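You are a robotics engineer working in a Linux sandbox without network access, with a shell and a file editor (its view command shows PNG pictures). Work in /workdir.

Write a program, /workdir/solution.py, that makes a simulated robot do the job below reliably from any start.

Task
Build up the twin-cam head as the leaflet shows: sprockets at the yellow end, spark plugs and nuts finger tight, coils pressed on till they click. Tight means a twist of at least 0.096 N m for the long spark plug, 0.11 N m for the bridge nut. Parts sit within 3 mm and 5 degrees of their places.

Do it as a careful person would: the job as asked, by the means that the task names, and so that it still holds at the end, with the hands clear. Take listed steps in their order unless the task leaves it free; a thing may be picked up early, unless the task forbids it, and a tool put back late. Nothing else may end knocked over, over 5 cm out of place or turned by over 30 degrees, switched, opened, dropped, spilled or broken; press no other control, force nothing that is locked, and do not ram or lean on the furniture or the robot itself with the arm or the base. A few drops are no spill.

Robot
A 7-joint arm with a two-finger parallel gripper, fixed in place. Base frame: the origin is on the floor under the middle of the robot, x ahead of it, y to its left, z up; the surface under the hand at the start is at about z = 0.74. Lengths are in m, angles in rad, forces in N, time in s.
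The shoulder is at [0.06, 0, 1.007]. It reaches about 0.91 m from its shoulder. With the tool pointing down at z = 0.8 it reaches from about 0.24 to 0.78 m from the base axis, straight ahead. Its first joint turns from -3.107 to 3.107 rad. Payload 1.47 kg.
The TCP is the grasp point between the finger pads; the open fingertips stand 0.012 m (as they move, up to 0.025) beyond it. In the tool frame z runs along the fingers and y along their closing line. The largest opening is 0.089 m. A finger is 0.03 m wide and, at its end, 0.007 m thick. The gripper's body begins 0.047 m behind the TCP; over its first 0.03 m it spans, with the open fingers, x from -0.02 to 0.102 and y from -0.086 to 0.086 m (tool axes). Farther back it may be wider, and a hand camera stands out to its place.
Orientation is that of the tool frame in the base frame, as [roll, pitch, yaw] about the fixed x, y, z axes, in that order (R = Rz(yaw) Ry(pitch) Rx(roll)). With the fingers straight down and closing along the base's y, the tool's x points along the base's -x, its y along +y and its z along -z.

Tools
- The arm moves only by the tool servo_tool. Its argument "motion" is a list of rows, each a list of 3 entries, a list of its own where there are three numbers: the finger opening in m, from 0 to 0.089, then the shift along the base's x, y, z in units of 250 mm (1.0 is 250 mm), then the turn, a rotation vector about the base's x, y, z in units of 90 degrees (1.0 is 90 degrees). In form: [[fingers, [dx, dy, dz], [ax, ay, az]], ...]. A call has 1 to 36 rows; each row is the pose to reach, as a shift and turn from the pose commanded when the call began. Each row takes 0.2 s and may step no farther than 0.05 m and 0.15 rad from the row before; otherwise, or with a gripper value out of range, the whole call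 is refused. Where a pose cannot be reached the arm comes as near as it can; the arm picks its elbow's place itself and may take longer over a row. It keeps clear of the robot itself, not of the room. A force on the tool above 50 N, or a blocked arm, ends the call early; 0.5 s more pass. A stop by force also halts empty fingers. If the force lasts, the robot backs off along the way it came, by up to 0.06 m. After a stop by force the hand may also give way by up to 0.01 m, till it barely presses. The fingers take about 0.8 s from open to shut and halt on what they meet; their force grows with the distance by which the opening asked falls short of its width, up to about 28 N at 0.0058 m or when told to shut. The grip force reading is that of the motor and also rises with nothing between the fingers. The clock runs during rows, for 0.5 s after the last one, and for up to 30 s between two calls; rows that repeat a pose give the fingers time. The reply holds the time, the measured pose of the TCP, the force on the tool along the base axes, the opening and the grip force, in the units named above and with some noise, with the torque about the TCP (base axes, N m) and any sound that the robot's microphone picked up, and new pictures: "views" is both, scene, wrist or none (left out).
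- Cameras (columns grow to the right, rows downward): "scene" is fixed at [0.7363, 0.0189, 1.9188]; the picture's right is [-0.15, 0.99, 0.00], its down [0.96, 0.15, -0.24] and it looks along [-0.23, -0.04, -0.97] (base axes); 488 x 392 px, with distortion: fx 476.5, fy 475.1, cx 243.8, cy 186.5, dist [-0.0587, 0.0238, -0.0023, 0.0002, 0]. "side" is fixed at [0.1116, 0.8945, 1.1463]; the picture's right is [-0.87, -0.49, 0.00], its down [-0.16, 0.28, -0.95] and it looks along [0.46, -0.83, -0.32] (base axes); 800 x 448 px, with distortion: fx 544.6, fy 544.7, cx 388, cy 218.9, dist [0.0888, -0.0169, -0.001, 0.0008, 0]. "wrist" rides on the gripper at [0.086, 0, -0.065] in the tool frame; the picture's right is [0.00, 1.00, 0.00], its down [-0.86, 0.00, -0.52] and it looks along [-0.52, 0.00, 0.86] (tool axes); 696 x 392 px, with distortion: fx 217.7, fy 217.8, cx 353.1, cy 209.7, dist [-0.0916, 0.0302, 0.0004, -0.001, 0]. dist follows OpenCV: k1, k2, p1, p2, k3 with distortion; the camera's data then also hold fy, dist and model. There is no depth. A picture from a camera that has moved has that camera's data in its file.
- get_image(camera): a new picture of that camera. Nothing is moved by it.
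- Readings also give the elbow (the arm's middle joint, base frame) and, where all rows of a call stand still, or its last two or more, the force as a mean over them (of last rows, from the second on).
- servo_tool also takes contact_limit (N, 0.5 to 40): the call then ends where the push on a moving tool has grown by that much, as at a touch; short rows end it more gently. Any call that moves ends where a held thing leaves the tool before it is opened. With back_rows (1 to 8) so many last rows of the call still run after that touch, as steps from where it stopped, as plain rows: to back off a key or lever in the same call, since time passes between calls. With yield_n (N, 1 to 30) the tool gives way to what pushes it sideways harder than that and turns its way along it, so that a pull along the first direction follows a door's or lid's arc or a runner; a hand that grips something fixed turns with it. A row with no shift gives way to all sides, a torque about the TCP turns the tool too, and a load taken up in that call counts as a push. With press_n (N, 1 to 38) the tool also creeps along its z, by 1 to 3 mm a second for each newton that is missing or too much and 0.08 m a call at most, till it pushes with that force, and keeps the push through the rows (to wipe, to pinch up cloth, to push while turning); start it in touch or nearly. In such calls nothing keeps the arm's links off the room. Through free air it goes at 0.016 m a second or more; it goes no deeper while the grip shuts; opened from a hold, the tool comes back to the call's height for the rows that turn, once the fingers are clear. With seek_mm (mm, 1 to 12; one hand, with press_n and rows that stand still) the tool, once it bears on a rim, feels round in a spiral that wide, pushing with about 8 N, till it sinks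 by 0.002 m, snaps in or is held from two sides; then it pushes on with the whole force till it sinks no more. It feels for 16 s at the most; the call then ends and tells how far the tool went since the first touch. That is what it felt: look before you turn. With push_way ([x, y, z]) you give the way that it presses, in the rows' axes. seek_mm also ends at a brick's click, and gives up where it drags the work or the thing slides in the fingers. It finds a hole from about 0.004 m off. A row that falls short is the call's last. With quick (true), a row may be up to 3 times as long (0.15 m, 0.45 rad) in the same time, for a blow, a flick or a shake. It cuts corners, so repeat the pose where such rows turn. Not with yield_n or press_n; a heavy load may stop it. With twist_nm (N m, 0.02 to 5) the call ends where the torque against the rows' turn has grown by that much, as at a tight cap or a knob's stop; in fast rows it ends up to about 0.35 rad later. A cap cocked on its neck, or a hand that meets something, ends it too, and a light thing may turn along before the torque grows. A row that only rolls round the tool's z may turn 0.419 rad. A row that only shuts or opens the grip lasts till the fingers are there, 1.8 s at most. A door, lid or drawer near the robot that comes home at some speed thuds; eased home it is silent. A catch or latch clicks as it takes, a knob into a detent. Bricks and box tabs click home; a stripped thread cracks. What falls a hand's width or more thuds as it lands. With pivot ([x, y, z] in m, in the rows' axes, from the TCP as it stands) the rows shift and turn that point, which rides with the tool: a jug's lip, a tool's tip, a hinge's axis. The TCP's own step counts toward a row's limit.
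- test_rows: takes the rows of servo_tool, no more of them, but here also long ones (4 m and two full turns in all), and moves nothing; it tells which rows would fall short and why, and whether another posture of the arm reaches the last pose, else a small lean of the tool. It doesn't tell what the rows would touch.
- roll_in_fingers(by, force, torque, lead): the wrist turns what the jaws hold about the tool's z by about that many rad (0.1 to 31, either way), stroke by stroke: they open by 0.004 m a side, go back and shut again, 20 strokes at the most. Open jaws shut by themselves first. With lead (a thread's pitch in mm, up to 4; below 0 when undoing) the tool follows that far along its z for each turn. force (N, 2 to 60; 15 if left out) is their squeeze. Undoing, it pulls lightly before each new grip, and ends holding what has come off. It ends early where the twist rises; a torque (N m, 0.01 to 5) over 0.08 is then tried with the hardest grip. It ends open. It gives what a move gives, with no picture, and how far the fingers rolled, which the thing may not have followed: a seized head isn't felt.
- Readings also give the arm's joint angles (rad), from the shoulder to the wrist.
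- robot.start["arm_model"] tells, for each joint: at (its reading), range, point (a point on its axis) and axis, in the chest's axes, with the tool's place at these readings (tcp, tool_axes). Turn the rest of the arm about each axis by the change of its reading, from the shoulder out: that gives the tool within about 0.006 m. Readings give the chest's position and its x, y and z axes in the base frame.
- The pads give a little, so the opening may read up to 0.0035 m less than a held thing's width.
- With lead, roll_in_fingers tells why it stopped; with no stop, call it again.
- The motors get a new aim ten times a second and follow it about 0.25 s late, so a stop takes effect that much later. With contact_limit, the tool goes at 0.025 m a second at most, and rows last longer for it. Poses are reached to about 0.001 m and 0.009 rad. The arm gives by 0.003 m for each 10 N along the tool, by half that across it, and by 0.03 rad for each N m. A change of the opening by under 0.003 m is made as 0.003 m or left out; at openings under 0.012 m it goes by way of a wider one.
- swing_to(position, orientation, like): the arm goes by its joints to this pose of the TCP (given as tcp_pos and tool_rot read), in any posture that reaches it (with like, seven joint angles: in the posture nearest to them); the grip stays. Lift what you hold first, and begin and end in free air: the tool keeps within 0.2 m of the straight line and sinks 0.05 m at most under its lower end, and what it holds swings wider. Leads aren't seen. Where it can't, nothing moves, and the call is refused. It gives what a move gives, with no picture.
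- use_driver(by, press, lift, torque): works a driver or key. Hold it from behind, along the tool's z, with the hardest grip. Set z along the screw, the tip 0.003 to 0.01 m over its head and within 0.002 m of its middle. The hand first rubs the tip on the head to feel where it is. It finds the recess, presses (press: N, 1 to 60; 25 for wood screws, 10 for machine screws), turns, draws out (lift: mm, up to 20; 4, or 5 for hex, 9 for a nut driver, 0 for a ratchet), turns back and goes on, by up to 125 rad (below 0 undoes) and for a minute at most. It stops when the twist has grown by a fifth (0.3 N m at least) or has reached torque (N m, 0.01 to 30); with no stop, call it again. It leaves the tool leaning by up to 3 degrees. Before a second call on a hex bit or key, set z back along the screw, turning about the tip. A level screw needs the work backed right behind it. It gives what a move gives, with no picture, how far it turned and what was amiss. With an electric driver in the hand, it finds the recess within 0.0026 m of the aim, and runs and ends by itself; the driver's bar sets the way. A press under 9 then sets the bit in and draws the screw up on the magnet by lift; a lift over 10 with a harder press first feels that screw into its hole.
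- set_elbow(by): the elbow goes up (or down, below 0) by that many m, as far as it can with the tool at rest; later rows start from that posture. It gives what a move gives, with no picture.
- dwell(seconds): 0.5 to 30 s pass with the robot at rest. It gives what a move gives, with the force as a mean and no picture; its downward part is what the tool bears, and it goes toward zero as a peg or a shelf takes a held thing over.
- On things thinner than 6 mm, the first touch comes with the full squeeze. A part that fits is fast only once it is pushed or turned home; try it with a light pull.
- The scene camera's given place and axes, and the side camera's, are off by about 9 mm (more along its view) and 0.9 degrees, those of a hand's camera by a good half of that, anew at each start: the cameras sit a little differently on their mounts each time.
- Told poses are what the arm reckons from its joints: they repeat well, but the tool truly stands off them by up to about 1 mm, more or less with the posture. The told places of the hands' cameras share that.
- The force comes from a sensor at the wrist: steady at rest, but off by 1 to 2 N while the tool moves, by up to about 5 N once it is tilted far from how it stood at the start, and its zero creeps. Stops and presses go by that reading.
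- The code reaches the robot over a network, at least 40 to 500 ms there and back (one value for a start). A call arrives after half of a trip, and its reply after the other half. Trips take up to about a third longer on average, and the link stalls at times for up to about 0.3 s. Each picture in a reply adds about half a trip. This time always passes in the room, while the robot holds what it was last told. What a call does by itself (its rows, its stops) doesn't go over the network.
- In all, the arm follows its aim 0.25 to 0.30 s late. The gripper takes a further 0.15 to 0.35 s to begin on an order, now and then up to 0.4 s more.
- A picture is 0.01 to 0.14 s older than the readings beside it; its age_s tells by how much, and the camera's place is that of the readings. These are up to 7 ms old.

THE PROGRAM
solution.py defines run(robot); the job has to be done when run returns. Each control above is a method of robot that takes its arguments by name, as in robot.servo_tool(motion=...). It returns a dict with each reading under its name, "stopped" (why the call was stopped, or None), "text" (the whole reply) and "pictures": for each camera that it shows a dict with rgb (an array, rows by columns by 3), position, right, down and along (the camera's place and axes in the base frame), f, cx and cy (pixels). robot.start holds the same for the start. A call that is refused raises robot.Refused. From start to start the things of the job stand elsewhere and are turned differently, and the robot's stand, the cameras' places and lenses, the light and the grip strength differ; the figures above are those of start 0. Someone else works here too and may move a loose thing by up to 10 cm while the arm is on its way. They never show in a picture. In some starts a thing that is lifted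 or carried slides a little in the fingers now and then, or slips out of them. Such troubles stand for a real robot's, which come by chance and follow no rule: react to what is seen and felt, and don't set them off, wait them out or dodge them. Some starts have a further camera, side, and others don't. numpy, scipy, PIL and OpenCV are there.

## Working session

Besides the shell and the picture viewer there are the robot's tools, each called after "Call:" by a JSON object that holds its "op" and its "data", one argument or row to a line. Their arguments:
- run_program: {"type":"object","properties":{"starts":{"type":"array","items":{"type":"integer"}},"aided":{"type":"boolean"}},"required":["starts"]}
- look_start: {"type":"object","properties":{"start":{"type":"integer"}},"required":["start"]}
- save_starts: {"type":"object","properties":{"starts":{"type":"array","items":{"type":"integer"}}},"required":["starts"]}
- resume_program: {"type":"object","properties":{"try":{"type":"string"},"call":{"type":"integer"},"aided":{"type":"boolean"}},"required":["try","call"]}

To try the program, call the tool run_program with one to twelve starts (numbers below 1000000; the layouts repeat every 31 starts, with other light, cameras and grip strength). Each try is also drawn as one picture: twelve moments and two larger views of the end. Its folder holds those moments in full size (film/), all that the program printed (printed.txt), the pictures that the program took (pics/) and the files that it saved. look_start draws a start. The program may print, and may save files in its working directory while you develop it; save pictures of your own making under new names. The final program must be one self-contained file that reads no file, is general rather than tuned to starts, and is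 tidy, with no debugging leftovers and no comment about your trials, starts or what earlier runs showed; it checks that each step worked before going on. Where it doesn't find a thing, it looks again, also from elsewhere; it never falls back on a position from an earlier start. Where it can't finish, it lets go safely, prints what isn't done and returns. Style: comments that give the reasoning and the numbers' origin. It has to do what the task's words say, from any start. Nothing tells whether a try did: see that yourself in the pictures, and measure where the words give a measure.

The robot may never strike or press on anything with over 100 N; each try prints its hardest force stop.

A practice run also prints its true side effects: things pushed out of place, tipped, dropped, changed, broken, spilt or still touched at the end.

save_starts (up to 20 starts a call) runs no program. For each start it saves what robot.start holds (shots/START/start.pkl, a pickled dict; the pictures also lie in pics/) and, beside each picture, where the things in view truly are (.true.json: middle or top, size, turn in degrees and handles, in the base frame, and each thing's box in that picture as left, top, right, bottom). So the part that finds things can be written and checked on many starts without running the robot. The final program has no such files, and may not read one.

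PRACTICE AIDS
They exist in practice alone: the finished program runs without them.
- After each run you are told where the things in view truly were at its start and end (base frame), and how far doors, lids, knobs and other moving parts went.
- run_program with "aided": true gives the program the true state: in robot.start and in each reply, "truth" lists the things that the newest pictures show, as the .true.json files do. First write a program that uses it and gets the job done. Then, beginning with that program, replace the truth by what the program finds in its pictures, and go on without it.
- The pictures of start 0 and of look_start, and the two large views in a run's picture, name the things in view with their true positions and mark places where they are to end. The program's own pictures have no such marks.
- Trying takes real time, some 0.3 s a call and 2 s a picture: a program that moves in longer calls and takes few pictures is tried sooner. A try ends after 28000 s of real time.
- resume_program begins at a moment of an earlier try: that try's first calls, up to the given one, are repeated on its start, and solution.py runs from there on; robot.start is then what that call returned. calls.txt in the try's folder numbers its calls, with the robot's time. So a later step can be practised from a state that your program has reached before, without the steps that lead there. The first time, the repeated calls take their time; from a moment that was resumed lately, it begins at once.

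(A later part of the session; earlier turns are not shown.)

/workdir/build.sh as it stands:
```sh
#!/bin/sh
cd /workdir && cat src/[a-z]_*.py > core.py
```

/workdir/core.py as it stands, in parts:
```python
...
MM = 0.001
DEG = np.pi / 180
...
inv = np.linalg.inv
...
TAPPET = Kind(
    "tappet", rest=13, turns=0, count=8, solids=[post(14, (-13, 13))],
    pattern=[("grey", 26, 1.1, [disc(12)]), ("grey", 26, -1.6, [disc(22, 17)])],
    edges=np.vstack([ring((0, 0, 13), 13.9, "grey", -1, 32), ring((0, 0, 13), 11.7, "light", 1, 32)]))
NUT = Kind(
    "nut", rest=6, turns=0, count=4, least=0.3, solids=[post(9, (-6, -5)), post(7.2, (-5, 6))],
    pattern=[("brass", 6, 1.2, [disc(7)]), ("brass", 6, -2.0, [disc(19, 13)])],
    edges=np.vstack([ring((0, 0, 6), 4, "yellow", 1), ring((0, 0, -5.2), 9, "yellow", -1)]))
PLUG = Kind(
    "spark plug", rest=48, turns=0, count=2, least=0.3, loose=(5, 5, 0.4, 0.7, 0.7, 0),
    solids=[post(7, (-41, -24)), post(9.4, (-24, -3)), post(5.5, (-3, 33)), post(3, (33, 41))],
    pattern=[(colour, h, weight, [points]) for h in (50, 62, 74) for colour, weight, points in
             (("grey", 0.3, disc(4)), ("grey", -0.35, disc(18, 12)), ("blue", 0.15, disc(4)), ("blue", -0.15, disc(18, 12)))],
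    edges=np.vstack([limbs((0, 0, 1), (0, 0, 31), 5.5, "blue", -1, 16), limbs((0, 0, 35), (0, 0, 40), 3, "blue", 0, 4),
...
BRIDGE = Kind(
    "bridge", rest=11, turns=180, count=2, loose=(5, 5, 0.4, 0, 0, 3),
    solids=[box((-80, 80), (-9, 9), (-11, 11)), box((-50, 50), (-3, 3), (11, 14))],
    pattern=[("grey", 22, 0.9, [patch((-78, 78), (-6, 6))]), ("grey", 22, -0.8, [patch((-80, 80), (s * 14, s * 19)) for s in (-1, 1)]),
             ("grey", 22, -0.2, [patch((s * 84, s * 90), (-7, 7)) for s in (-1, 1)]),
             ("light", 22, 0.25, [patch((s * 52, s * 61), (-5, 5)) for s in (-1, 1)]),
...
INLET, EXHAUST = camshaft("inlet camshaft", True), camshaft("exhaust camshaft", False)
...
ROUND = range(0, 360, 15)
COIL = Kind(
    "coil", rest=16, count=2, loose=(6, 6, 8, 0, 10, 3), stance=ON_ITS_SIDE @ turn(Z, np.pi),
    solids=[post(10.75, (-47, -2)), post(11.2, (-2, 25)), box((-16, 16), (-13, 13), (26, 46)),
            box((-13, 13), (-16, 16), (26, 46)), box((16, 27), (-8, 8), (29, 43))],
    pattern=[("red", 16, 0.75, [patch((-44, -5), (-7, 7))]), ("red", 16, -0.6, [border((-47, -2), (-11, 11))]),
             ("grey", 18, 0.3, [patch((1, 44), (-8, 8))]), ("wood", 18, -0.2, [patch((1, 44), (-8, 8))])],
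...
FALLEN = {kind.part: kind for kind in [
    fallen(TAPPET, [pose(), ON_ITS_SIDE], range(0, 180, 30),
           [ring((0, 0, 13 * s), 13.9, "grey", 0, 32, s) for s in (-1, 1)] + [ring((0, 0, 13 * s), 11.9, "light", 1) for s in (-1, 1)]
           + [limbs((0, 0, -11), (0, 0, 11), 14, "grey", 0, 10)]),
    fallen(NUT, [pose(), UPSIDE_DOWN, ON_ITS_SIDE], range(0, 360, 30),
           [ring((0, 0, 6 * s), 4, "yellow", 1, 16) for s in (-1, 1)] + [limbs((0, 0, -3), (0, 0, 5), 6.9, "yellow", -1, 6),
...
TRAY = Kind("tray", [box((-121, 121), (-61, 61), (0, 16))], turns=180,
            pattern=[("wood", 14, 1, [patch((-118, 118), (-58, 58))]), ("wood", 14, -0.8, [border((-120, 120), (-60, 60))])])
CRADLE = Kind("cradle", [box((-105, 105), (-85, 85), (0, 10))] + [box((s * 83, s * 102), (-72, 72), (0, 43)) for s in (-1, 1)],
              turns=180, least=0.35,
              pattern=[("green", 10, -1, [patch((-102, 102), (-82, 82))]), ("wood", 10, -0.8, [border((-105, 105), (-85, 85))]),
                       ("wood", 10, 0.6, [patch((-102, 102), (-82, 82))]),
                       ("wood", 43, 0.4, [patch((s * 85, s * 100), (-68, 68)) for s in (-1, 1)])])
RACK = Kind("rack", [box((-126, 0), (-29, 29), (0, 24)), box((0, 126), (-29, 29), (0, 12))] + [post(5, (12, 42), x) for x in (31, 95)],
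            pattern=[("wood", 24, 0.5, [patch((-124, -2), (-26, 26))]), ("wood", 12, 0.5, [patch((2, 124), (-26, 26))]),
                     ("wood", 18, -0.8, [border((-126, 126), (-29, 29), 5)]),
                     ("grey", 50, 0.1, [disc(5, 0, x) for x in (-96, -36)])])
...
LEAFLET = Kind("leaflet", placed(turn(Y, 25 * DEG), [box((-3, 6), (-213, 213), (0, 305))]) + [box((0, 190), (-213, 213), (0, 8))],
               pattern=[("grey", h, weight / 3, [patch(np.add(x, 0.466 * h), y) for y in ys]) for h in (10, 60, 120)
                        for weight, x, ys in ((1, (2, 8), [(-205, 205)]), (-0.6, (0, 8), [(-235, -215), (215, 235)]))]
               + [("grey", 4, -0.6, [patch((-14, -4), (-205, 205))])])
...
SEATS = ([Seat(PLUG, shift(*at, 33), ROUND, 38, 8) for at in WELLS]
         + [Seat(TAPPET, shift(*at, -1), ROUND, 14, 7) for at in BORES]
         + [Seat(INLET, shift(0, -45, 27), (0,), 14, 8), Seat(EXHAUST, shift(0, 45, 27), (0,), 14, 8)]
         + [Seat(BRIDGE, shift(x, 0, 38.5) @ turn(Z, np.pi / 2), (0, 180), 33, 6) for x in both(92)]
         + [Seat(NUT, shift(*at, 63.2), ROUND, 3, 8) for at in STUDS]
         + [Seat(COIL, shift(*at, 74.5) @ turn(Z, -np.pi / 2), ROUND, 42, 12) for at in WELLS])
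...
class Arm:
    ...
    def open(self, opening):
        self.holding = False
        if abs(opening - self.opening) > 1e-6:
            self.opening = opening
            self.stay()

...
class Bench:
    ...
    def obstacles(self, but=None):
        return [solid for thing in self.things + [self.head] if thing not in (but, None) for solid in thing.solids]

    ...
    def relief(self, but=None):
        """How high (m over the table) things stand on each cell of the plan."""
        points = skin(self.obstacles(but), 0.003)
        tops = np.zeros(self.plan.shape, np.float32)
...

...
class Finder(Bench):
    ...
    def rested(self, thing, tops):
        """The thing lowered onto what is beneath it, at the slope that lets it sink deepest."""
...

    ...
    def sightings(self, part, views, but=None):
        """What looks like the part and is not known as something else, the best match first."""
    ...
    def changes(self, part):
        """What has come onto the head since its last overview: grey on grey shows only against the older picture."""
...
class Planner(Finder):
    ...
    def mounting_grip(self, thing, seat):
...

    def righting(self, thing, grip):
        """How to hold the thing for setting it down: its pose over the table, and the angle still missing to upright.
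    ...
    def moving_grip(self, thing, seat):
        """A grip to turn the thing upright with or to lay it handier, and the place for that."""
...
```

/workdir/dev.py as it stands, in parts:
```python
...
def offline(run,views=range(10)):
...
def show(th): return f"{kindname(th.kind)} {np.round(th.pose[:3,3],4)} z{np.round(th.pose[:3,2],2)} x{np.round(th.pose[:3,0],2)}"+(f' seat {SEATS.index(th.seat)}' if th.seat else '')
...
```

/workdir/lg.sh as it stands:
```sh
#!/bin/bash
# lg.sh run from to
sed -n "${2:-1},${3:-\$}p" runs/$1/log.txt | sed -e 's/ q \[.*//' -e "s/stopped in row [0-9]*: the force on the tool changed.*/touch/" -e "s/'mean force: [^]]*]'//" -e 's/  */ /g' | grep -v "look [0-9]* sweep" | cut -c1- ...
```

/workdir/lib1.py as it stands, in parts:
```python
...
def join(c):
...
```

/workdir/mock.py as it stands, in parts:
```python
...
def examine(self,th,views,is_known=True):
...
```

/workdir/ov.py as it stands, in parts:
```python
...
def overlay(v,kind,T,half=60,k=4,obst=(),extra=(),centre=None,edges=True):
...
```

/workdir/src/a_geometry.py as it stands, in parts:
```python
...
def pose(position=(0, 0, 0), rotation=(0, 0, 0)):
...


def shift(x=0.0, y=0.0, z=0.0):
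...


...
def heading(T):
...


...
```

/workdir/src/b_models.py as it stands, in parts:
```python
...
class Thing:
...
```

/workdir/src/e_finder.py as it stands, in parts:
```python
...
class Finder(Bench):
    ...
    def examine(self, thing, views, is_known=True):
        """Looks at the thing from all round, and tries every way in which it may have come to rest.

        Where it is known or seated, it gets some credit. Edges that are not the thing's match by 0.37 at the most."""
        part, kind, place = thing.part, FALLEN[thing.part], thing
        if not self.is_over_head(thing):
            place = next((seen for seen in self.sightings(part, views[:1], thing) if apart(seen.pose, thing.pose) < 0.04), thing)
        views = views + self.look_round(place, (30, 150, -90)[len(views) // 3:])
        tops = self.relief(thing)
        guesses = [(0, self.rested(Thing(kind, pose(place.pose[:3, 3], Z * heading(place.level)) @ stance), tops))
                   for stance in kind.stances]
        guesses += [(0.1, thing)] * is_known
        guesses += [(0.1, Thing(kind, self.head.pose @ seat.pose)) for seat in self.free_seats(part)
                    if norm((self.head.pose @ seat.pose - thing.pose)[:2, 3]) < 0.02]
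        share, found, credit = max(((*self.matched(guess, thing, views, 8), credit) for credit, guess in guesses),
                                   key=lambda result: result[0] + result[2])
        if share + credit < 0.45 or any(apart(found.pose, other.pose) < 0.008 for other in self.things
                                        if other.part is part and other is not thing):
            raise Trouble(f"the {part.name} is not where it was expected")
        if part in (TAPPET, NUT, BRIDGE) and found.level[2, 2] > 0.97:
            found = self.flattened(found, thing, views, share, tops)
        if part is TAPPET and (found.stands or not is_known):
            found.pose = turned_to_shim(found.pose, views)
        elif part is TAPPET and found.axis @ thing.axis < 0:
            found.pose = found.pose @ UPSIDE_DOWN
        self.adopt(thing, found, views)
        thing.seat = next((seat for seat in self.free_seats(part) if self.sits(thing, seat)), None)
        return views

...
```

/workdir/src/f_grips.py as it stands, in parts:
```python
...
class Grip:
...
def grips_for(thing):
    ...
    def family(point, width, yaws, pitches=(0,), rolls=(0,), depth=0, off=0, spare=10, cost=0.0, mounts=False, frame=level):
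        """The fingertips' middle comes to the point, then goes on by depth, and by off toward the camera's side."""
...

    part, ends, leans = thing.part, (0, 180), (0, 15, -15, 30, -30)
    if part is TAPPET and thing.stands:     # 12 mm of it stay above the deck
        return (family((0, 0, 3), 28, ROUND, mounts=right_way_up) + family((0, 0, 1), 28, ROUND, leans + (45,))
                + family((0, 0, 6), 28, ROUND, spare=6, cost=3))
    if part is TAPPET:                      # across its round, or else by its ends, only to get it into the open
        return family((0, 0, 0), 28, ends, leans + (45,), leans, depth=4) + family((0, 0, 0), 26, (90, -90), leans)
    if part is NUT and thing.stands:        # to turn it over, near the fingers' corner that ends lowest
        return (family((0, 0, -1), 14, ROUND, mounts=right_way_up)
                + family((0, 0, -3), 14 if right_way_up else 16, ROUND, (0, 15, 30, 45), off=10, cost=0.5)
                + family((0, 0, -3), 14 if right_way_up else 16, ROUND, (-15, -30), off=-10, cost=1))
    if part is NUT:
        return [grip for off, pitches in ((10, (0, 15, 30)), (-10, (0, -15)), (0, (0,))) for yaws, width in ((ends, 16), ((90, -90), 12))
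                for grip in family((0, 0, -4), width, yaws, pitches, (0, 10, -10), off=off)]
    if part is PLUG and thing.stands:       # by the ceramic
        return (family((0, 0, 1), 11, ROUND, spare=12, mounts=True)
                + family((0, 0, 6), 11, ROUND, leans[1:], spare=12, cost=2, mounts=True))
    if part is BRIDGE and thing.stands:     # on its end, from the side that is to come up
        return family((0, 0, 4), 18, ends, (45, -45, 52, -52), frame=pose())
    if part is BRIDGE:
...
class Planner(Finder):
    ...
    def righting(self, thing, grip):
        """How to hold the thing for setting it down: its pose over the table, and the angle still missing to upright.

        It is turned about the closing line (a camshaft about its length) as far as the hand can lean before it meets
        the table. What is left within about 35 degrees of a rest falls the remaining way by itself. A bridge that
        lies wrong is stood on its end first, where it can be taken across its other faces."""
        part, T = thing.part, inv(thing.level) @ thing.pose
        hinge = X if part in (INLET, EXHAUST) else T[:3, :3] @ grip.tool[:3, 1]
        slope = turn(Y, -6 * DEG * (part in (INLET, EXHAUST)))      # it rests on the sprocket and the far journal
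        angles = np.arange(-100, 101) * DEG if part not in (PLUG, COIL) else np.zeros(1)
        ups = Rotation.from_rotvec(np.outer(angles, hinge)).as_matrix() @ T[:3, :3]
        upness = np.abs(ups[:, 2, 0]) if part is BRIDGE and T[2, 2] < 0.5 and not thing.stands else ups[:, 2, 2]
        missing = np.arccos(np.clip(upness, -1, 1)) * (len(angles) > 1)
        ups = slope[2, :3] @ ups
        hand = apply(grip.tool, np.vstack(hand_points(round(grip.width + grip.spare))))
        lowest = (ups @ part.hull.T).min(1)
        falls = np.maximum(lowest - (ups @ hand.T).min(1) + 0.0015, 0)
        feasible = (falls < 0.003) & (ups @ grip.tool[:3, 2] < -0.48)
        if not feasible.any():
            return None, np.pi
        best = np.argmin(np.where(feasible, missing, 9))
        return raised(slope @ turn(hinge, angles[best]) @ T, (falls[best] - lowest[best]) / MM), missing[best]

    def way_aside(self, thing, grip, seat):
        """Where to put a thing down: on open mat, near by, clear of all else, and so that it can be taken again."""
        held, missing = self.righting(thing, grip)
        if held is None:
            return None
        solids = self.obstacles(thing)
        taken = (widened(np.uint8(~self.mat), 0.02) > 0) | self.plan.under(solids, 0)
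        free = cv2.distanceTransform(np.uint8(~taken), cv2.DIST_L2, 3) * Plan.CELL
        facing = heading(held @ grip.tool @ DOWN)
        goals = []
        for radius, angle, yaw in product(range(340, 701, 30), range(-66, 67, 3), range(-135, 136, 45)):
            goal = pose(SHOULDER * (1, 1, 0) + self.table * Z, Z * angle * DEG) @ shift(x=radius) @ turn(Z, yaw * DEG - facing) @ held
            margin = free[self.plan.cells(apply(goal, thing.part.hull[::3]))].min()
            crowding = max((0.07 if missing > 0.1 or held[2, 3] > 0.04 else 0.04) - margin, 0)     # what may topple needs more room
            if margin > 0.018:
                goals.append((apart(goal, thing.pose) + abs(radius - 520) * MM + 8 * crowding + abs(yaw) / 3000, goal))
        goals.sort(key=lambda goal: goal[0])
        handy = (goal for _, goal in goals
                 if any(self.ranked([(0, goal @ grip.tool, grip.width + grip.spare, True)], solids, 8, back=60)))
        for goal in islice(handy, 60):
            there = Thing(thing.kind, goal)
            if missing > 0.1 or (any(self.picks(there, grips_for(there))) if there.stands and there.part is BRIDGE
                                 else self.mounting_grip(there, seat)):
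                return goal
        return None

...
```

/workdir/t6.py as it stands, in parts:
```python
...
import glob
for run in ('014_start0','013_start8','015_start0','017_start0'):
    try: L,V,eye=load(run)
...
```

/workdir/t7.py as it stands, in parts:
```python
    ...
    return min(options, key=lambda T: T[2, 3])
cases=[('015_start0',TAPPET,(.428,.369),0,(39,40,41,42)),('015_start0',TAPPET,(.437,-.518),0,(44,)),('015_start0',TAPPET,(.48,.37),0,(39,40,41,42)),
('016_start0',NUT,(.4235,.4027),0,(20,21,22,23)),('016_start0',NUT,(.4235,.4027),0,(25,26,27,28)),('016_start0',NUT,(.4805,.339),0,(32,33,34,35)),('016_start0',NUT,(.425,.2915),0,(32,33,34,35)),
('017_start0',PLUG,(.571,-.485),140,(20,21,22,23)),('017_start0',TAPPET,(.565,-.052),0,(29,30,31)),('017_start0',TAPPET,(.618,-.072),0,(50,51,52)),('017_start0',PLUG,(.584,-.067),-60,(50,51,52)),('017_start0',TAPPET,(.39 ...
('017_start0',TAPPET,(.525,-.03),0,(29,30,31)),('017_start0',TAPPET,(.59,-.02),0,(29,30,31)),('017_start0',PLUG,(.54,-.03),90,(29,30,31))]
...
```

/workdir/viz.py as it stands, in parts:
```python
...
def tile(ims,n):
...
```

```bash
cd /workdir && cat > t8.py <<'E'
from ov import *
import time,dev
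dev.F=sys.stdout
cases=[('015_start0',TAPPET,(.428,.369),0,(39,40,41,42)),('015_start0',TAPPET,(.437,-.518),0,(44,)),('015_start0',TAPPET,(.48,.37),0,(39,40,41,42)),
('016_start0',NUT,(.4235,.4027),0,(20,21,22,23)),('016_start0',NUT,(.4235,.4027),0,(25,26,27,28)),('016_start0',NUT,(.4805,.339),0,(32,33,34,35)),
('017_start0',PLUG,(.571,-.485),140,(20,21,22,23)),('017_start0',TAPPET,(.398,-.013),0,(57,58,59)),
('014_start0',INLET,(.6134,-.312),-90,(99,100,101)),('014_start0',EXHAUST,(.7035,-.312),-90,(105,106,107))]
ims=[]; last=None
def go(b,th,vs,V,known=False):
    b.look_round=lambda *a:[V[i] for i in vs[1:]]; b.things.append(th); t=time.time()
    try: b.examine(th,[V[vs[0]]],known); print(vs,show(th),round(time.time()-t,1))
    except Trouble as e: print(vs,e)
    b.things.remove(th); h={NUT:22,TAPPET:36,PLUG:60}.get(th.part,110)
    ims.append(overlay(V[vs[-1]],th.kind,th.pose,half=h,k=140/h,obst=b.obstacles()))
for run,part,xy,yaw,vs in cases:
    if run!=last:
        b,L,V=offline(run); last=run; b.things=[t for t in b.things if t.kind in(TRAY,CRADLE,RACK,LEAFLET)]
    print(part.name,[ (np.round(t.pose[:2,3],3)) for t in b.sightings(part,[V[vs[0]]])][:3])
    go(b,Thing(FALLEN[part],pose((xy[0]+.006,xy[1]-.004,.76),Z*yaw*DEG)@FALLEN[part].stances[0]),vs,V)
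b,L,V=offline('017_start0'); o=L['over']
for prev,now,part,vs in ((24,28,TAPPET,(29,30,31)),(28,35,TAPPET,(36,37,38)),(35,42,NUT,(43,44,45)),(42,49,PLUG,(50,51,52))):
    b.overview=V[prev]; b.look_over=lambda:V[now]; ths=b.changes(part); print(part.name,[show(t) for t in ths])
    if ths: go(b,ths[0],vs,V)
cv2.imwrite('v/a.png',viz.tile(ims,5))
E
python3 t8.py
```

```text
tappet [array([0.52 , 0.435]), array([0.593, 0.419]), array([0.428, 0.368])]
(39, 40, 41, 42) F_TAPPET [0.4282 0.3685 0.7543] z[-0.71 -0.7  -0.03] x[-0.11  0.16 -0.98] 1.0
tappet [array([ 0.432, -0.519]), array([ 0.335, -0.455]), array([ 0.632, -0.347])]
(44,) F_TAPPET [ 0.432  -0.5191  0.754 ] z[-0. -0. -1.] x[ 1.  0. -0.] 0.4
tappet [array([0.52 , 0.435]), array([0.593, 0.419]), array([0.428, 0.368])]
(39, 40, 41, 42) the tappet is not where it was expected
nut [array([0.423, 0.403]), array([0.509, 0.326])]
(20, 21, 22, 23) F_NUT [0.4242 0.4034 0.7484] z[-0.63 -0.78 -0.01] x[ 0.04 -0.02 -1.  ] 1.6
nut [array([0.423, 0.402]), array([0.51 , 0.326])]
(25, 26, 27, 28) F_NUT [0.4238 0.4031 0.7466] z[ 0.  0. -1.] x[ 1.   -0.01 -0.  ] 1.7
nut [array([0.422, 0.405]), array([0.426, 0.292]), array([0.481, 0.339])]
(32, 33, 34, 35) F_NUT [0.4815 0.3393 0.748 ] z[-0.79 -0.6  -0.12] x[ 0.11  0.05 -0.99] 1.5
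spark plug [array([ 0.571, -0.485]), array([ 0.559, -0.476]), array([ 0.564, -0.48 ])]
(20, 21, 22, 23) F_PLUG [ 0.5697 -0.4839  0.7482] z[-0.77  0.63 -0.08] x[ 0.03 -0.09 -1.  ] 0.5
tappet [array([ 0.372, -0.091]), array([ 0.398, -0.013]), array([ 0.366, -0.311])]
(57, 58, 59) F_TAPPET [ 0.3981 -0.0127  0.7535] z[-0.  0.  1.] x[ 1.   -0.03  0.  ] 0.8
inlet camshaft [array([ 0.613, -0.316]), array([ 0.705, -0.314]), array([ 0.62 , -0.317])]
(99, 100, 101) F_INLET [ 0.6135 -0.3119  0.7837] z[0.06 0.01 1.  ] x[-0.   -1.    0.01] 2.3
exhaust camshaft [array([ 0.702, -0.314]), array([ 0.694, -0.314]), array([ 0.71 , -0.315])]
(105, 106, 107) F_EXHAUST [ 0.7024 -0.3111  0.7836] z[-0.12  0.    0.99] x[ 0. -1.  0.] 2.2
tappet ['F_TAPPET [ 0.5621 -0.047   0.829 ] z[0. 0. 1.] x[-0.45  0.89  0.  ]', 'F_TAPPET [0.5446 0.0458 0.8572] z[0. 0. 1.] x[0.24 0.97 0.  ]', 'F_TAPPET [ 0.7691 -0.0002  0.7525] z[0. 0. 1.] x[0. 1. 0.]']
(29, 30, 31) F_TAPPET [ 0.5649 -0.0519  0.8351] z[0. 0. 1.] x[-0.57  0.82 -0.  ] 0.8
tappet ['F_TAPPET [ 0.6221 -0.0697  0.829 ] z[0. 0. 1.] x[-0.75  0.66  0.  ]', 'F_TAPPET [ 0.5576 -0.0524  0.829 ] z[0. 0. 1.] x[0.78 0.62 0.  ]', 'F_TAPPET [ 0.4263 -0.1438  0.7504] z[0. 0. 1.] x[0.96 0.27 0.  ]']
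(36, 37, 38) F_TAPPET [ 0.6176 -0.0714  0.8322] z[ 0.54 -0.49 -0.68] x[-0.19 -0.87  0.46] 0.8
nut ['F_NUT [ 0.5236 -0.1029  0.829 ] z[0. 0. 1.] x[0.45 0.89 0.  ]', 'F_NUT [ 0.473  -0.2173  0.7949] z[0. 0. 1.] x[0.87 0.49 0.  ]', 'F_NUT [ 0.3788 -0.1574  0.7507] z[0. 0. 1.] x[0.96 0.27 0.  ]']
(43, 44, 45) F_NUT [ 0.5208 -0.1051  0.813 ] z[-0.  0. -1.] x[0.44 0.9  0.  ] 1.3
spark plug ['F_PLUG [ 0.5708 -0.0451  0.829 ] z[-0.45  0.89  0.  ] x[-0.  0. -1.]', 'F_PLUG [ 0.4063 -0.0137  0.7767] z[0. 1. 0.] x[ 0.  0. -1.]', 'F_PLUG [ 0.5438 -0.0642  0.829 ] z[-0.58  0.81  0.  ] x[-0.  0. -1.]']
(50, 51, 52) the spark plug is not where it was expected
```

View /workdir/v/a.png

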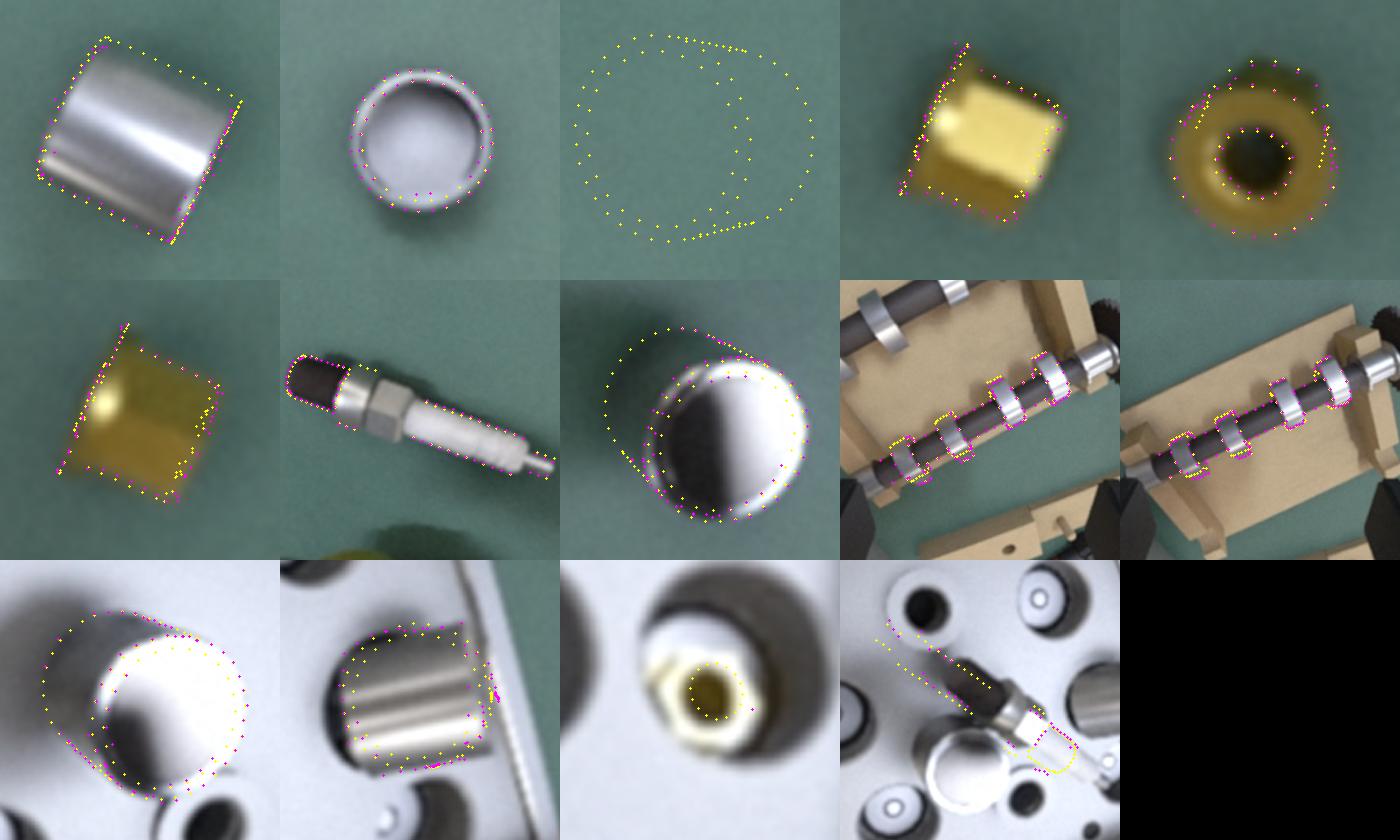

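```bash
cd /workdir && grep -E "examine|take F_|found|put_down" /tmp/mock/log.txt | head -12 | cut -c1-170; cat > t9.py <<'E'
from dev import *
b,L,V=offline('014_start0'); b.things=[t for t in b.things if t.kind in(TRAY,CRADLE,RACK,LEAFLET)]
import time
for part in (NUT,TAPPET,PLUG,BRIDGE,COIL,EXHAUST):
    seat=[s for s in SEATS if s.part is part][0]
    for xy in ((.42,.3),(.72,.42),(.33,0.02)):
      out=[]
      for i,S in enumerate(FALLEN[part].stances[:14]):
        th=b.rested(Thing(FALLEN[part],pose((*xy,.76),Z*.3)@S),b.relief()); n=0; t=time.time(); steps=''
        try:
            while not b.mounting_grip(th,seat) and n<6:
                g,goal=b.moving_grip(th,seat); m=b.righting(th,g)[1]/DEG; steps+=f'{m:.0f},'
                th=Thing(th.kind,goal); lv=th.level
                if part not in(INLET,EXHAUST,COIL): th.pose=pose(lv[:3,3],Z*heading(lv))@inv(lv)@th.pose; th=b.rested(th,b.relief())
                n+=1
        except Trouble: steps+='X'
        out.append(steps or '-')
      print(part.name,xy,' '.join(out),flush=True)
E
timeout 560 python3 t9.py
```

```text
>> examine F_PLUG [ 0.4585 -0.4582  0.7581] z[0.28 0.92 0.26] x[ 0.08  0.25 -0.97] 37
  look 5 examine 41 [ 0.4261 -0.3638  0.8839] q [-0.62  0.21  0.    2.65  0.   -0.62 -0.35]
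  look 6 examine 45 [ 0.4081 -0.4406  0.819 ] q [-1.14  0.45  0.    2.32  0.   -0.29  0.35]
  look 7 examine 49 [ 0.4502 -0.4825  0.8349] q [-1.01  0.81  0.    1.24  0.    1.25 -0.98]
  fit 11 examine spark plug [4, 5, 6, 7] [ 0.4585 -0.4582  0.7581] d [0. 0. 0.] [0. 0. 0.] share 0.9
  fit 12 examine spark plug [4, 5, 6, 7] [ 0.4585 -0.4582  0.7946] d [0. 0. 0.] [ 0.  0. -0.] share 0.9
  fit 13 examine spark plug [4, 5, 6, 7] [ 0.4585 -0.4582  0.7581] d [0. 0. 0.] [-0.  0. -0.] share 0.9
   found F_PLUG [ 0.4585 -0.4582  0.7581] z[0.28 0.92 0.26] x[ 0.08  0.25 -0.97]
>> examine F_PLUG [ 0.5181 -0.45    0.8259] z[ 0.67  0.55 -0.5 ] x[-0.39 -0.32 -0.87] 82
  look 12 examine 85 [ 0.5018 -0.3978  0.8857] q [-0.52  0.34  0.    2.23  0.   -0.12 -0.36]
  look 13 examine 89 [ 0.4639 -0.4175  0.8765] q [-0.94  0.37  0.    2.41  0.   -0.54  0.34]
  look 14 examine 92 [ 0.508  -0.4541  0.9062] q [-0.85  0.57  0.    1.45  0.    1.05  0.02]
nut (0.42, 0.3) - 119,44,44,44,44,44, 44,44,44,44,44,44, 44,44,44,44,44,44, 44,44,44,44,44,44, 44,44,44,44,44,44, 44,44,44,44,44,44, 44,44,44,44,44,44, 52,44,44,44,44,44, 52,44,44,44,44,44, 44,44,44,44,44,44, 44,44,44,44,44,44, 44,44,44,44,44,44, 44,44,44,44,44,44,
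nut (0.72, 0.42) X X 59,44,44,44,44,44, 59,44,44,44,44,44, X X X 54,52,44,44,44,44, 54,52,44,44,44,44, 54,52,44,44,44,44, 54,52,44,44,44,44, X X X
nut (0.33, 0.02) - 119,44,44,44,44,44, 44,44,44,44,44,44, 44,44,44,44,44,44, 44,44,44,44,44,44, 44,44,44,44,44,44, 44,44,44,44,44,44, 52,44,44,44,44,44, 52,44,44,44,44,44, 44,44,44,44,44,44, 44,44,44,44,44,44, 44,44,44,44,44,44, 44,44,44,44,44,44, 44,44,44,44,44,44,
tappet (0.42, 0.3) - 0, 0, 0, 0, 0, 14,
tappet (0.72, 0.42) 0, 59,0, 59,0, 59,0, 90,0, 90,0, 18,
tappet (0.33, 0.02) - 14, 0, 0, 0, 14, 48,14,
spark plug (0.42, 0.3) 0, -
spark plug (0.72, 0.42) X -
spark plug (0.33, 0.02) 0, 0,
bridge (0.42, 0.3) - - 0,0, 0,0, 0,0, 0,0,
bridge (0.72, 0.42) - - 0,2, 0,2, 0,0, 0,0,
bridge (0.33, 0.02) - - 14,2, 14,0, 14,X 14,X
coil (0.42, 0.3) 0, -
coil (0.72, 0.42) 0, -
coil (0.33, 0.02) 0, 0,
exhaust camshaft (0.42, 0.3) - - - - 26, 26, 63,0, 63,0, 117,49, 117,49, 81,17, 81,17, 36, 36,
exhaust camshaft (0.72, 0.42) 0, 0, X 0, X X X X X X X X X X
exhaust camshaft (0.33, 0.02) - - - - 26, 26, 63,0, 63,0, 117,49, 117,49, 81,17, 81,17, 36, 36,
```

```bash
cd /workdir && python3 - <<'E'
p='src/e_finder.py'; s=open(p).read()
s=s.replace('''        guesses = [(0, self.rested(Thing(kind, pose(place.pose[:3, 3], Z * heading(place.level)) @ stance), tops))
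                   for stance in kind.stances]
''','''        # Without a pattern's match, only a piece of a long thing may have been seen.
        slides = (0, -14, 14, -28, 28) if place is thing and not is_known and part not in (TAPPET, NUT) else (0,)
        guesses = [(0, self.rested(Thing(kind, pose(place.pose[:3, 3], Z * heading(place.level)) @ shift(x) @ stance), tops))
                   for stance in kind.stances for x in slides]
''')
open(p,'w').write(s)
p='src/f_grips.py'; s=open(p).read()
s=s.replace('''        return (family((0, 0, -1), 14, ROUND, mounts=right_way_up)
                + family((0, 0, -3), 14 if right_way_up else 16, ROUND, (0, 15, 30, 45), off=10, cost=0.5)
                + family((0, 0, -3), 14 if right_way_up else 16, ROUND, (-15, -30), off=-10, cost=1))
''','''        return family((0, 0, -1), 14, ROUND, mounts=right_way_up) + [
            grip for pitch in leans + (45,) for grip in
            family((0, 0, abs(pitch) / 15 - 4), 14 if right_way_up else 16, ROUND, (pitch,), off=np.copysign(10, pitch), cost=0.5 + abs(pitch) / 30)]
''')
s=s.replace('''        upness = np.abs(ups[:, 2, 0]) if part is BRIDGE and T[2, 2] < 0.5 and not thing.stands else ups[:, 2, 2]
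        missing = np.arccos(np.clip(upness, -1, 1)) * (len(angles) > 1)
''','''        missing = np.arccos(np.clip(ups[:, 2, 2], -1, 1)) * (len(angles) > 1)
        if part is BRIDGE and T[2, 2] < 0.5 and not thing.stands:       # on its end it topples from 6 degrees on
            missing = np.where(np.abs(ups[:, 2, 0]) > np.cos(0.6 * DEG), 0, 1 + np.abs(angles))
''')
s=s.replace("abs(radius - 520) * MM + 8","2 * abs(radius - 520) * MM + 8")
open(p,'w').write(s)
E
./build.sh && sed -i 's/^cases=.*/cases=[/; /^(.01[4-7]_start0/d' t8.py && sed -i 's/^cases=\[/cases=[]/' t8.py && python3 t8.py | cut -c1-150 && timeout 200 python3 mock.py 013_start8 0.03 5 | tail -3 && printf "import sys; sys.path.insert(0,'/workdir')\nimport dev\ndef run(robot): dev.main(robot)\n" > solution.py
```

```text
tappet ['F_TAPPET [ 0.5621 -0.047   0.829 ] z[0. 0. 1.] x[-0.45  0.89  0.  ]', 'F_TAPPET [0.5446 0.0458 0.8572] z[0. 0. 1.] x[0.24 0.97 0.  ]', 'F_TAP
(29, 30, 31) F_TAPPET [ 0.5649 -0.0519  0.8351] z[0. 0. 1.] x[-0.57  0.82 -0.  ] 1.1
tappet ['F_TAPPET [ 0.6221 -0.0697  0.829 ] z[0. 0. 1.] x[-0.75  0.66  0.  ]', 'F_TAPPET [ 0.5576 -0.0524  0.829 ] z[0. 0. 1.] x[0.78 0.62 0.  ]', 'F_
(36, 37, 38) F_TAPPET [ 0.6176 -0.0714  0.8322] z[ 0.54 -0.49 -0.68] x[-0.19 -0.87  0.46] 1.1
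nut ['F_NUT [ 0.5236 -0.1029  0.829 ] z[0. 0. 1.] x[0.45 0.89 0.  ]', 'F_NUT [ 0.473  -0.2173  0.7949] z[0. 0. 1.] x[0.87 0.49 0.  ]', 'F_NUT [ 0.3788
(43, 44, 45) F_NUT [ 0.5208 -0.1051  0.813 ] z[-0.  0. -1.] x[0.44 0.9  0.  ] 1.8
spark plug ['F_PLUG [ 0.5708 -0.0451  0.829 ] z[-0.45  0.89  0.  ] x[-0.  0. -1.]', 'F_PLUG [ 0.4063 -0.0137  0.7767] z[0. 1. 0.] x[ 0.  0. -1.]', 'F_
(50, 51, 52) F_PLUG [ 0.5845 -0.068   0.8302] z[ 0.43 -0.9  -0.07] x[-0.31 -0.07 -0.95] 1.4
tappet: it slipped out of the fingers
The head is built up.
sim 1790 real 53
```

Call:
{"op": "run_program", "data": {
  "starts": [0,1],
  "aided": true
}}

```text
start 0: the program ran to its end; ended at 648 s after 301 calls; force stops 0; side effects: none; picture: runs/018_start0/film.png
truly, at the start (base frame, m): bucket tappet middle [0.533, 0.255, 0.753], turned 155.0 degrees; bucket tappet middle [0.596, 0.421, 0.753], turned -119.0 degrees; bucket tappet middle [0.74, 0.245, 0.753], turned -10.0 degrees; bucket tappet middle [0.521, 0.437, 0.753], turned -101.0 degrees; bucket tappet middle [0.749, 0.332, 0.753], turned 41.0 degrees; bucket tappet middle [0.398, -0.013, 0.753], turned -34.0 degrees; bucket tappet middle [0.724, 0.45, 0.753], turned 107.0 degrees; bucket tappet middle [0.696, -0.037, 0.753], turned 117.0 degrees; inlet camshaft middle [0.614, -0.33, 0.783], turned -90.0 degrees; exhaust camshaft middle [0.704, -0.321, 0.783], turned -90.0 degrees; cam bridge middle [0.437, 0.123, 0.752], turned -106.0 degrees; cam bridge middle [0.476, 0.196, 0.752], turned 80.0 degrees; long spark plug middle [0.461, -0.213, 0.788], turned -101.0 degrees; long spark plug middle [0.45, -0.272, 0.788], turned -101.0 degrees; pencil coil middle [0.362, -0.318, 0.76], turned -170.0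 degrees; pencil coil middle [0.418, -0.45, 0.762], turned -63.0 degrees
truly, at the end (base frame, m): bucket tappet middle [0.533, 0.255, 0.753], turned 155.0 degrees; bucket tappet middle [0.596, 0.421, 0.753], turned -119.0 degrees; bucket tappet middle [0.74, 0.245, 0.753], turned -10.0 degrees; bucket tappet middle [0.521, 0.437, 0.753], turned -101.0 degrees; bucket tappet middle [0.749, 0.332, 0.753], turned 41.0 degrees; bucket tappet middle [0.398, -0.013, 0.753], turned -34.0 degrees; bucket tappet middle [0.724, 0.45, 0.753], turned 107.0 degrees; bucket tappet middle [0.696, -0.037, 0.753], turned 117.0 degrees; inlet camshaft middle [0.615, -0.33, 0.783], turned -91.0 degrees; exhaust camshaft middle [0.705, -0.322, 0.783], turned -91.0 degrees; cam bridge middle [0.437, 0.123, 0.752], turned -106.0 degrees; cam bridge middle [0.476, 0.196, 0.752], turned 80.0 degrees; long spark plug middle [0.57, -0.01, 0.848], turned -66.0 degrees; long spark plug middle [0.577, -0.196, 0.774], turned 11.0 degrees; pencil coil middle [0.362, -0.318, 0.76], turned -170.0 degrees; pencil coil middle [0.468, -0.443, 0.754], turned -112.0 degrees
spark plug: it slipped out of the fingers
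spark plug: there is no place to look from
no spark plug is to be seen
Not done: spark plug, tappet, tappet, tappet, tappet, tappet, tappet, tappet, tappet, inlet camshaft, exhaust camshaft, bridge, bridge, nut, nut, nut, nut, coil, coil

start 1: the program ran to its end; ended at 2657 s after 1033 calls; force stops 0; side effects: none; picture: runs/018_start1/film.png
truly, at the start (base frame, m): bucket tappet middle [0.371, 0.338, 0.753], turned -77.0 degrees; bucket tappet middle [0.709, 0.154, 0.753], turned -45.0 degrees; bucket tappet middle [0.698, 0.011, 0.753], turned -105.0 degrees; bucket tappet middle [0.467, 0.156, 0.753], turned -4.0 degrees; bucket tappet middle [0.329, 0.176, 0.753], turned -127.0 degrees; bucket tappet middle [0.717, 0.424, 0.753], turned 92.0 degrees; bucket tappet middle [0.347, 0.425, 0.753], turned -121.0 degrees; bucket tappet middle [0.633, 0.48, 0.753], turned 103.0 degrees; inlet camshaft middle [0.503, -0.357, 0.783], turned -89.0 degrees; exhaust camshaft middle [0.676, -0.405, 0.768], turned 140.0 degrees; cam bridge middle [0.388, 0.045, 0.752], turned -168.0 degrees; cam bridge middle [0.434, 0.265, 0.752], turned -83.0 degrees; long spark plug middle [0.376, -0.191, 0.788], turned -86.0 degrees; long spark plug middle [0.379, -0.251, 0.788], turned -86.0 degrees; pencil coil middle [0.377, -0.318, 0.799], turned -86.0 degrees; pencil coil middle [0.325, -0.395, 0.754], turned 58.0 degrees
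truly, at the end (base frame, m): bucket tappet middle [0.475, 0.058, 0.819], turned 161.0 degrees; bucket tappet middle [0.565, -0.022, 0.819], turned -104.0 degrees; bucket tappet middle [0.565, 0.022, 0.819], turned 179.0 degrees; bucket tappet middle [0.475, 0.022, 0.819], turned -80.0 degrees; bucket tappet middle [0.475, -0.022, 0.819], turned -157.0 degrees; bucket tappet middle [0.475, -0.058, 0.819], turned 141.0 degrees; bucket tappet middle [0.565, 0.058, 0.819], turned -105.0 degrees; bucket tappet middle [0.565, -0.058, 0.819], turned -20.0 degrees; inlet camshaft middle [0.475, -0.019, 0.847], turned -90.0 degrees; exhaust camshaft middle [0.565, -0.01, 0.847], turned -90.0 degrees; cam bridge middle [0.52, -0.092, 0.86], turned 90.0 degrees; cam bridge middle [0.52, 0.092, 0.86], turned -90.0 degrees; long spark plug middle [0.52, 0.04, 0.848], turned -48.0 degrees; long spark plug middle [0.52, -0.04, 0.848], turned -37.0 degrees; pencil coil middle [0.514, 0.04, 0.894], turned -90.0 degrees; pencil coil middle [0.514, -0.04, 0.894], turned -90.0 degrees
coil: the arm fell short
coil: the arm fell short
coil: the arm fell short
coil: the arm fell short
coil: the coil does not line up
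The head is built up.
```

```bash
cd /workdir && ./lg.sh 018_start0 33 | grep -v " stroke " | cut -c1-150 | head -150
```

```text
 tappet [0.5205 0.4362 0.7539] 0
 tappet [0.5951 0.4196 0.7539] 0
 tappet [0.723 0.4494 0.7539] 0
 tappet [0.7476 0.3303 0.7536] 0
 tappet [0.5327 0.2552 0.7541] 0
 tappet [0.7386 0.2435 0.7536] 0
 tappet [ 0.3989 -0.0141 0.754 ] 0
 tappet [ 0.6948 -0.0376 0.7537] 0
 nut [0.3475 0.4025 0.7471] 0
 nut [0.3625 0.2017 0.747 ] 0
 nut [0.512 0.3231 0.7471] 0
 nut [0.4252 0.2916 0.7471] 0
 look 17 look_over 88 [ 0.5301 -0.0465 0.9601]
 fit 43 look_over head [17] [ 0.5694 -0.0504 0.821 ] d [-0.3 0.1 -0. ] [ 0. 0. -0.] share 0.97
>> fill 0 spark plug 88
 look 18 locate 91 [ 0.4227 -0.1789 0.8633]
 fit 44 locate spark plug [18] [ 0.4609 -0.2133 0.7891] d [0. 0.4 0. ] [-0. 0. -0.] share 0.62
>> take PLUG [ 0.4609 -0.2133 0.7891] z[0. 0. 1.] x[ 1. -0. -0.] hand[-0. -0. -1.] twist 2 mounts True 91
 look 19 take 96 [ 0.4613 -0.2137 0.8747]
 fit 45 take spark plug [19] [ 0.4615 -0.2139 0.7891] d [ 0.6 -0.6 -0. ] [ 0.2 0. -0. ] share 0.9
 fit 46 take spark plug [18, 19] [ 0.4609 -0.2135 0.7889] d [-0. -0.2 -0.2] [ 0.1 0.2 -0. ] share 0.74
 shut [ 0.461 -0.2131 0.8152] gap 0.0104 F [0.2, -0.1, 0.0] T [0.02, 0.0, 0.0] []
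 look 20 carry 109 [ 0.5699 -0.0106 0.9271]
 grip [20] [np.float64(0.87), np.float64(0.83), np.float64(0.88), np.float64(0.83), np.float64(0.78), np.float64(0.5), np.float64(0.3)] d [-0.1 0.1 -0
 stop feel 113 [0.5695, -0.0104, 0.8805] F [0.6, 0.0, -0.2] g 0.0104 touch
 insert [ 0.5698 -0.0113 0.8805] gap 0.018 F [0.4, -0.2, 0.0] T [0.03, 0.05, 0.0] []
 stop g 177 [0.5697, -0.0101, 0.8747] F [0.1, -0.3, 0.1] g 0.0164 the twist at the wrist rose to the torque asked for [, 'fingers rolled: 1.868', 'str
 screw [ 0.5697 -0.0101 0.8747] gap 0.0164 F [0.1, -0.3, 0.1] T [0.04, 0.01, 0.01] 25.0 [, 'fingers rolled: 1.868', 'strokes: 4']
 look 21 look_over 188 [ 0.5291 -0.0461 0.9601]
 fit 54 look_over head [21] [ 0.5697 -0.0505 0.821 ] d [ 0. 0.1 -0. ] [ 0. 0. -0.] share 0.98
 real 92
>> fill 1 spark plug 188
 look 22 locate 194 [ 0.4358 -0.2505 0.8748]
 fit 55 locate spark plug [22] [ 0.4498 -0.2723 0.789 ] d [ 0.6 0.3 -0. ] [-0.3 0. -0. ] share 0.87
>> take PLUG [ 0.4498 -0.2723 0.789 ] z[-0. 0.01 1. ] x[ 1. -0. 0.] hand[ 0. -0.01 -1. ] twist -5 mounts True 194
 look 23 take 199 [ 0.4493 -0.2716 0.8751]
 fit 56 take spark plug [23] [ 0.45 -0.2728 0.7889] d [ 0.3 -0.5 -0. ] [0.1 0. 0. ] share 0.92
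 fit 57 take spark plug [22, 23] [ 0.4494 -0.2725 0.7887] d [-0.3 -0.1 -0.3] [ 0. 0.2 -0. ] share 0.93
 shut [ 0.4491 -0.2719 0.8149] gap 0.0104 F [0.0, -0.1, 0.1] T [0.04, -0.03, 0.01] []
 stop move 212 [0.5693, -0.0909, 0.928] F [0.1, -0.2, 0.0] g 0.0 stopped in row 14: the held thing left the tool; the commanded pose is now the measur
!! TROUBLE insert it slipped out of the fingers 212
>> free_hand 212
>> search spark plug F_PLUG [ 0.5693 -0.0911 0.902 ] z[-0. 0.01 1. ] x[ 0.97 0.25 -0. ] 213
 look 24 search 217 [ 0.5547 -0.0851 0.9726]
>> examine F_PLUG [ 0.5693 -0.0911 0.866 ] z[-0. 0.01 1. ] x[ 0.97 0.25 -0. ] 217
 look 25 examine 219 [ 0.5606 -0.0666 0.9431]
 look 26 examine 223 [ 0.5049 -0.0732 0.9106]
 look 27 examine 231 [ 0.5575 -0.0904 0.946 ]
!! TROUBLE examine the spark plug is not where it was expected 231
 look 28 look_over 236 [ 0.5299 -0.0464 0.96 ]
 fit 69 look_over head [28] [ 0.5696 -0.0504 0.821 ] d [-0.1 0.1 0. ] [ 0. 0. -0.] share 0.98
 look 29 search 244 [ 0.5412 -0.2429 0.8609]
>> examine F_PLUG [ 0.5747 -0.2209 0.7607] z[1. 0. 0.] x[ 0. 0. -1.] 244
 look 30 examine 252 [ 0.5209 -0.1558 0.8935]
 look 31 examine 260 [ 0.5498 -0.206 0.8244]
 look 32 examine 270 [ 0.6021 -0.2229 0.8637]
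!! TROUBLE examine the spark plug is not where it was expected 270
 look 33 search 275 [ 0.4404 -0.2135 0.8746]
>> examine F_PLUG [ 0.4752 -0.2339 0.7748] z[0.89 0.45 0. ] x[ 0. 0. -1.] 275
 look 34 examine 278 [ 0.4729 -0.2366 0.8558]
 look 35 examine 284 [ 0.4147 -0.2084 0.8218]
 look 36 examine 293 [ 0.4592 -0.2453 0.8527]
!! TROUBLE examine the spark plug is not where it was expected 293
 look 37 search 304 [0.3407 0.0963 0.8497]
>> examine F_PLUG [0.3691 0.0684 0.7506] z[0. 1. 0.] x[ 0. 0. -1.] 304
 look 38 examine 309 [0.3468 0.0601 0.8278]
 look 39 examine 316 [0.3316 0.0728 0.8228]
 look 40 examine 326 [0.3666 0.0606 0.8313]
!! TROUBLE examine the spark plug is not where it was expected 326
!! TROUBLE search there is no place to look from 326
>> free_hand 326
>> search spark plug 326
 look 41 look_over 334 [ 0.5294 -0.0464 0.9608]
 fit 92 look_over head [41] [ 0.5695 -0.0503 0.821 ] d [-0.1 0.2 -0. ] [0. 0. 0.] share 0.98
 look 42 search 341 [ 0.5402 -0.243 0.8604]
>> examine F_PLUG [ 0.5736 -0.2208 0.7605] z[1. 0. 0.] x[ 0. 0. -1.] 341
 look 43 examine 350 [ 0.522 -0.1547 0.8928]
 look 44 examine 358 [ 0.5503 -0.2056 0.8243]
 look 45 examine 367 [ 0.6034 -0.2224 0.8638]
!! TROUBLE examine the spark plug is not where it was expected 367
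 look 46 search 372 [ 0.4331 -0.2095 0.8746]
>> examine F_PLUG [ 0.4683 -0.2295 0.7746] z[-1. 0. 0.] x[-0. 0. -1.] 372
 look 47 examine 376 [ 0.4105 -0.2185 0.8297]
 look 48 examine 379 [ 0.4826 -0.239 0.8542]
 REFUSED it found no way there; nothing moved [ 0.429 -0.176 1.031] [ 0.02 -0.57 0. 2.84 0. -0.05 -0.64]
 look 49 examine 389 [ 0.4282 -0.1767 0.8209]
!! TROUBLE examine the spark plug is not where it was expected 389
 look 50 search 399 [0.3396 0.082 0.8502]
>> examine F_PLUG [0.3666 0.053 0.7504] z[0. 1. 0.] x[ 0. 0. -1.] 399
 look 51 examine 404 [0.3429 0.0451 0.8275]
 look 52 examine 411 [0.3307 0.0588 0.8231]
 look 53 examine 421 [0.3643 0.0466 0.8313]
!! TROUBLE examine the spark plug is not where it was expected 421
 look 64 search 463 [ 0.8604 -0.2707 0.9783]
>> examine LYING_PLUG [ 1.0253 -0.2851 0.749 ] z[0. 1. 0.] x[ 0. 0. -1.] 463
!! TROUBLE examine there is no place to look from 463
 look 65 search 465 [ 0.8546 -0.2676 0.9836]
>> examine PLUG [ 1.0468 -0.1971 0.789 ] z[0. 0. 1.] x[1. 0. 0.] 465
!! TROUBLE examine there is no place to look from 465
 look 66 search 474 [0.836 0.3644 0.9463]
>> examine LYING_PLUG [1.0273 0.2964 0.749 ] z[0. 1. 0.] x[ 0. 0. -1.] 474
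!! TROUBLE examine there is no place to look from 474
 look 67 suspects 482 [0.3669 0.161 0.8777]
 look 68 suspects 490 [0.7035 0.1823 0.8919]
 look 69 suspects 498 [ 0.3695 -0.258 0.8809]
 look 70 suspects 506 [ 0.7182 -0.2135 0.9182]
 look 71 search 514 [0.3845 0.1939 0.8949]
>> examine PLUG [0.3941 0.2146 0.789 ] z[0. 0. 1.] x[1. 0. 0.] 514
 look 72 examine 516 [0.3801 0.224 0.8681]
 look 73 examine 521 [0.3257 0.2244 0.8319]
 look 74 examine 530 [0.3728 0.1705 0.853 ]
!! TROUBLE examine the spark plug is not where it was expected 530
 look 75 search 541 [ 0.6528 -0.2899 0.849 ]
>> examine LYING_PLUG [ 0.6896 -0.3069 0.749 ] z[0. 1. 0.] x[ 0. 0. -1.] 541
 look 76 examine 546 [ 0.6093 -0.2453 0.8735]
 look 77 examine 553 [ 0.6623 -0.3153 0.8654]
 look 78 examine 556 [ 0.653 -0.2892 0.8616]
!! TROUBLE examine the spark plug is not where it was expected 556
 look 79 search 560 [ 0.6531 -0.331 0.8483]
>> examine LYING_PLUG [ 0.6891 -0.3504 0.749 ] z[-0.02 -1. 0. ] x[-0. -0. -1.] 560
 look 80 examine 562 [ 0.6422 -0.352 0.859 ]
 look 81 examine 566 [ 0.6391 -0.3097 0.8507]
 look 82 examine 568 [ 0.5885 -0.3256 0.8713]
!! TROUBLE examine the spark plug is not where it was expected 568
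 look 93 search 613 [0.8081 0.38 0.9353]
>> examine LYING_PLUG [1.0194 0.4036 0.749 ] z[ 0.65 -0.76 0. ] x[ 0. -0. -1.] 613
 look 94 examine 615 [0.8457 0.3795 0.8935]
 look 95 examine 617 [0.8453 0.3798 0.8931]
 look 96 examine 619 [0.846 0.3799 0.8933]
!! TROUBLE examine the spark plug is not where it was expected 619
 look 97 search 628 [ 0.8719 -0.2672 1.0189]
>> examine PLUG [ 1.0359 -0.2839 0.789 ] z[0. 0. 1.] x[1. 0. 0.] 628
!! TROUBLE examine there is no place to look from 628
 look 98 search 635 [ 0.7095 -0.3646 0.8536]
>> examine LYING_PLUG [ 0.7189 -0.3849 0.749 ] z[-0.09 -1. 0. ] x[-0. -0. -1.] 635
 look 99 examine 639 [ 0.6673 -0.3562 0.8644]
 look 100 examine 643 [ 0.6324 -0.348 0.8484]
 look 101 examine 645 [ 0.5897 -0.3566 0.8719]
!! TROUBLE examine the spark plug is not where it was expected 645
!! TROUBLE bring no spark plug is to be seen 645
>> free_hand 645
```

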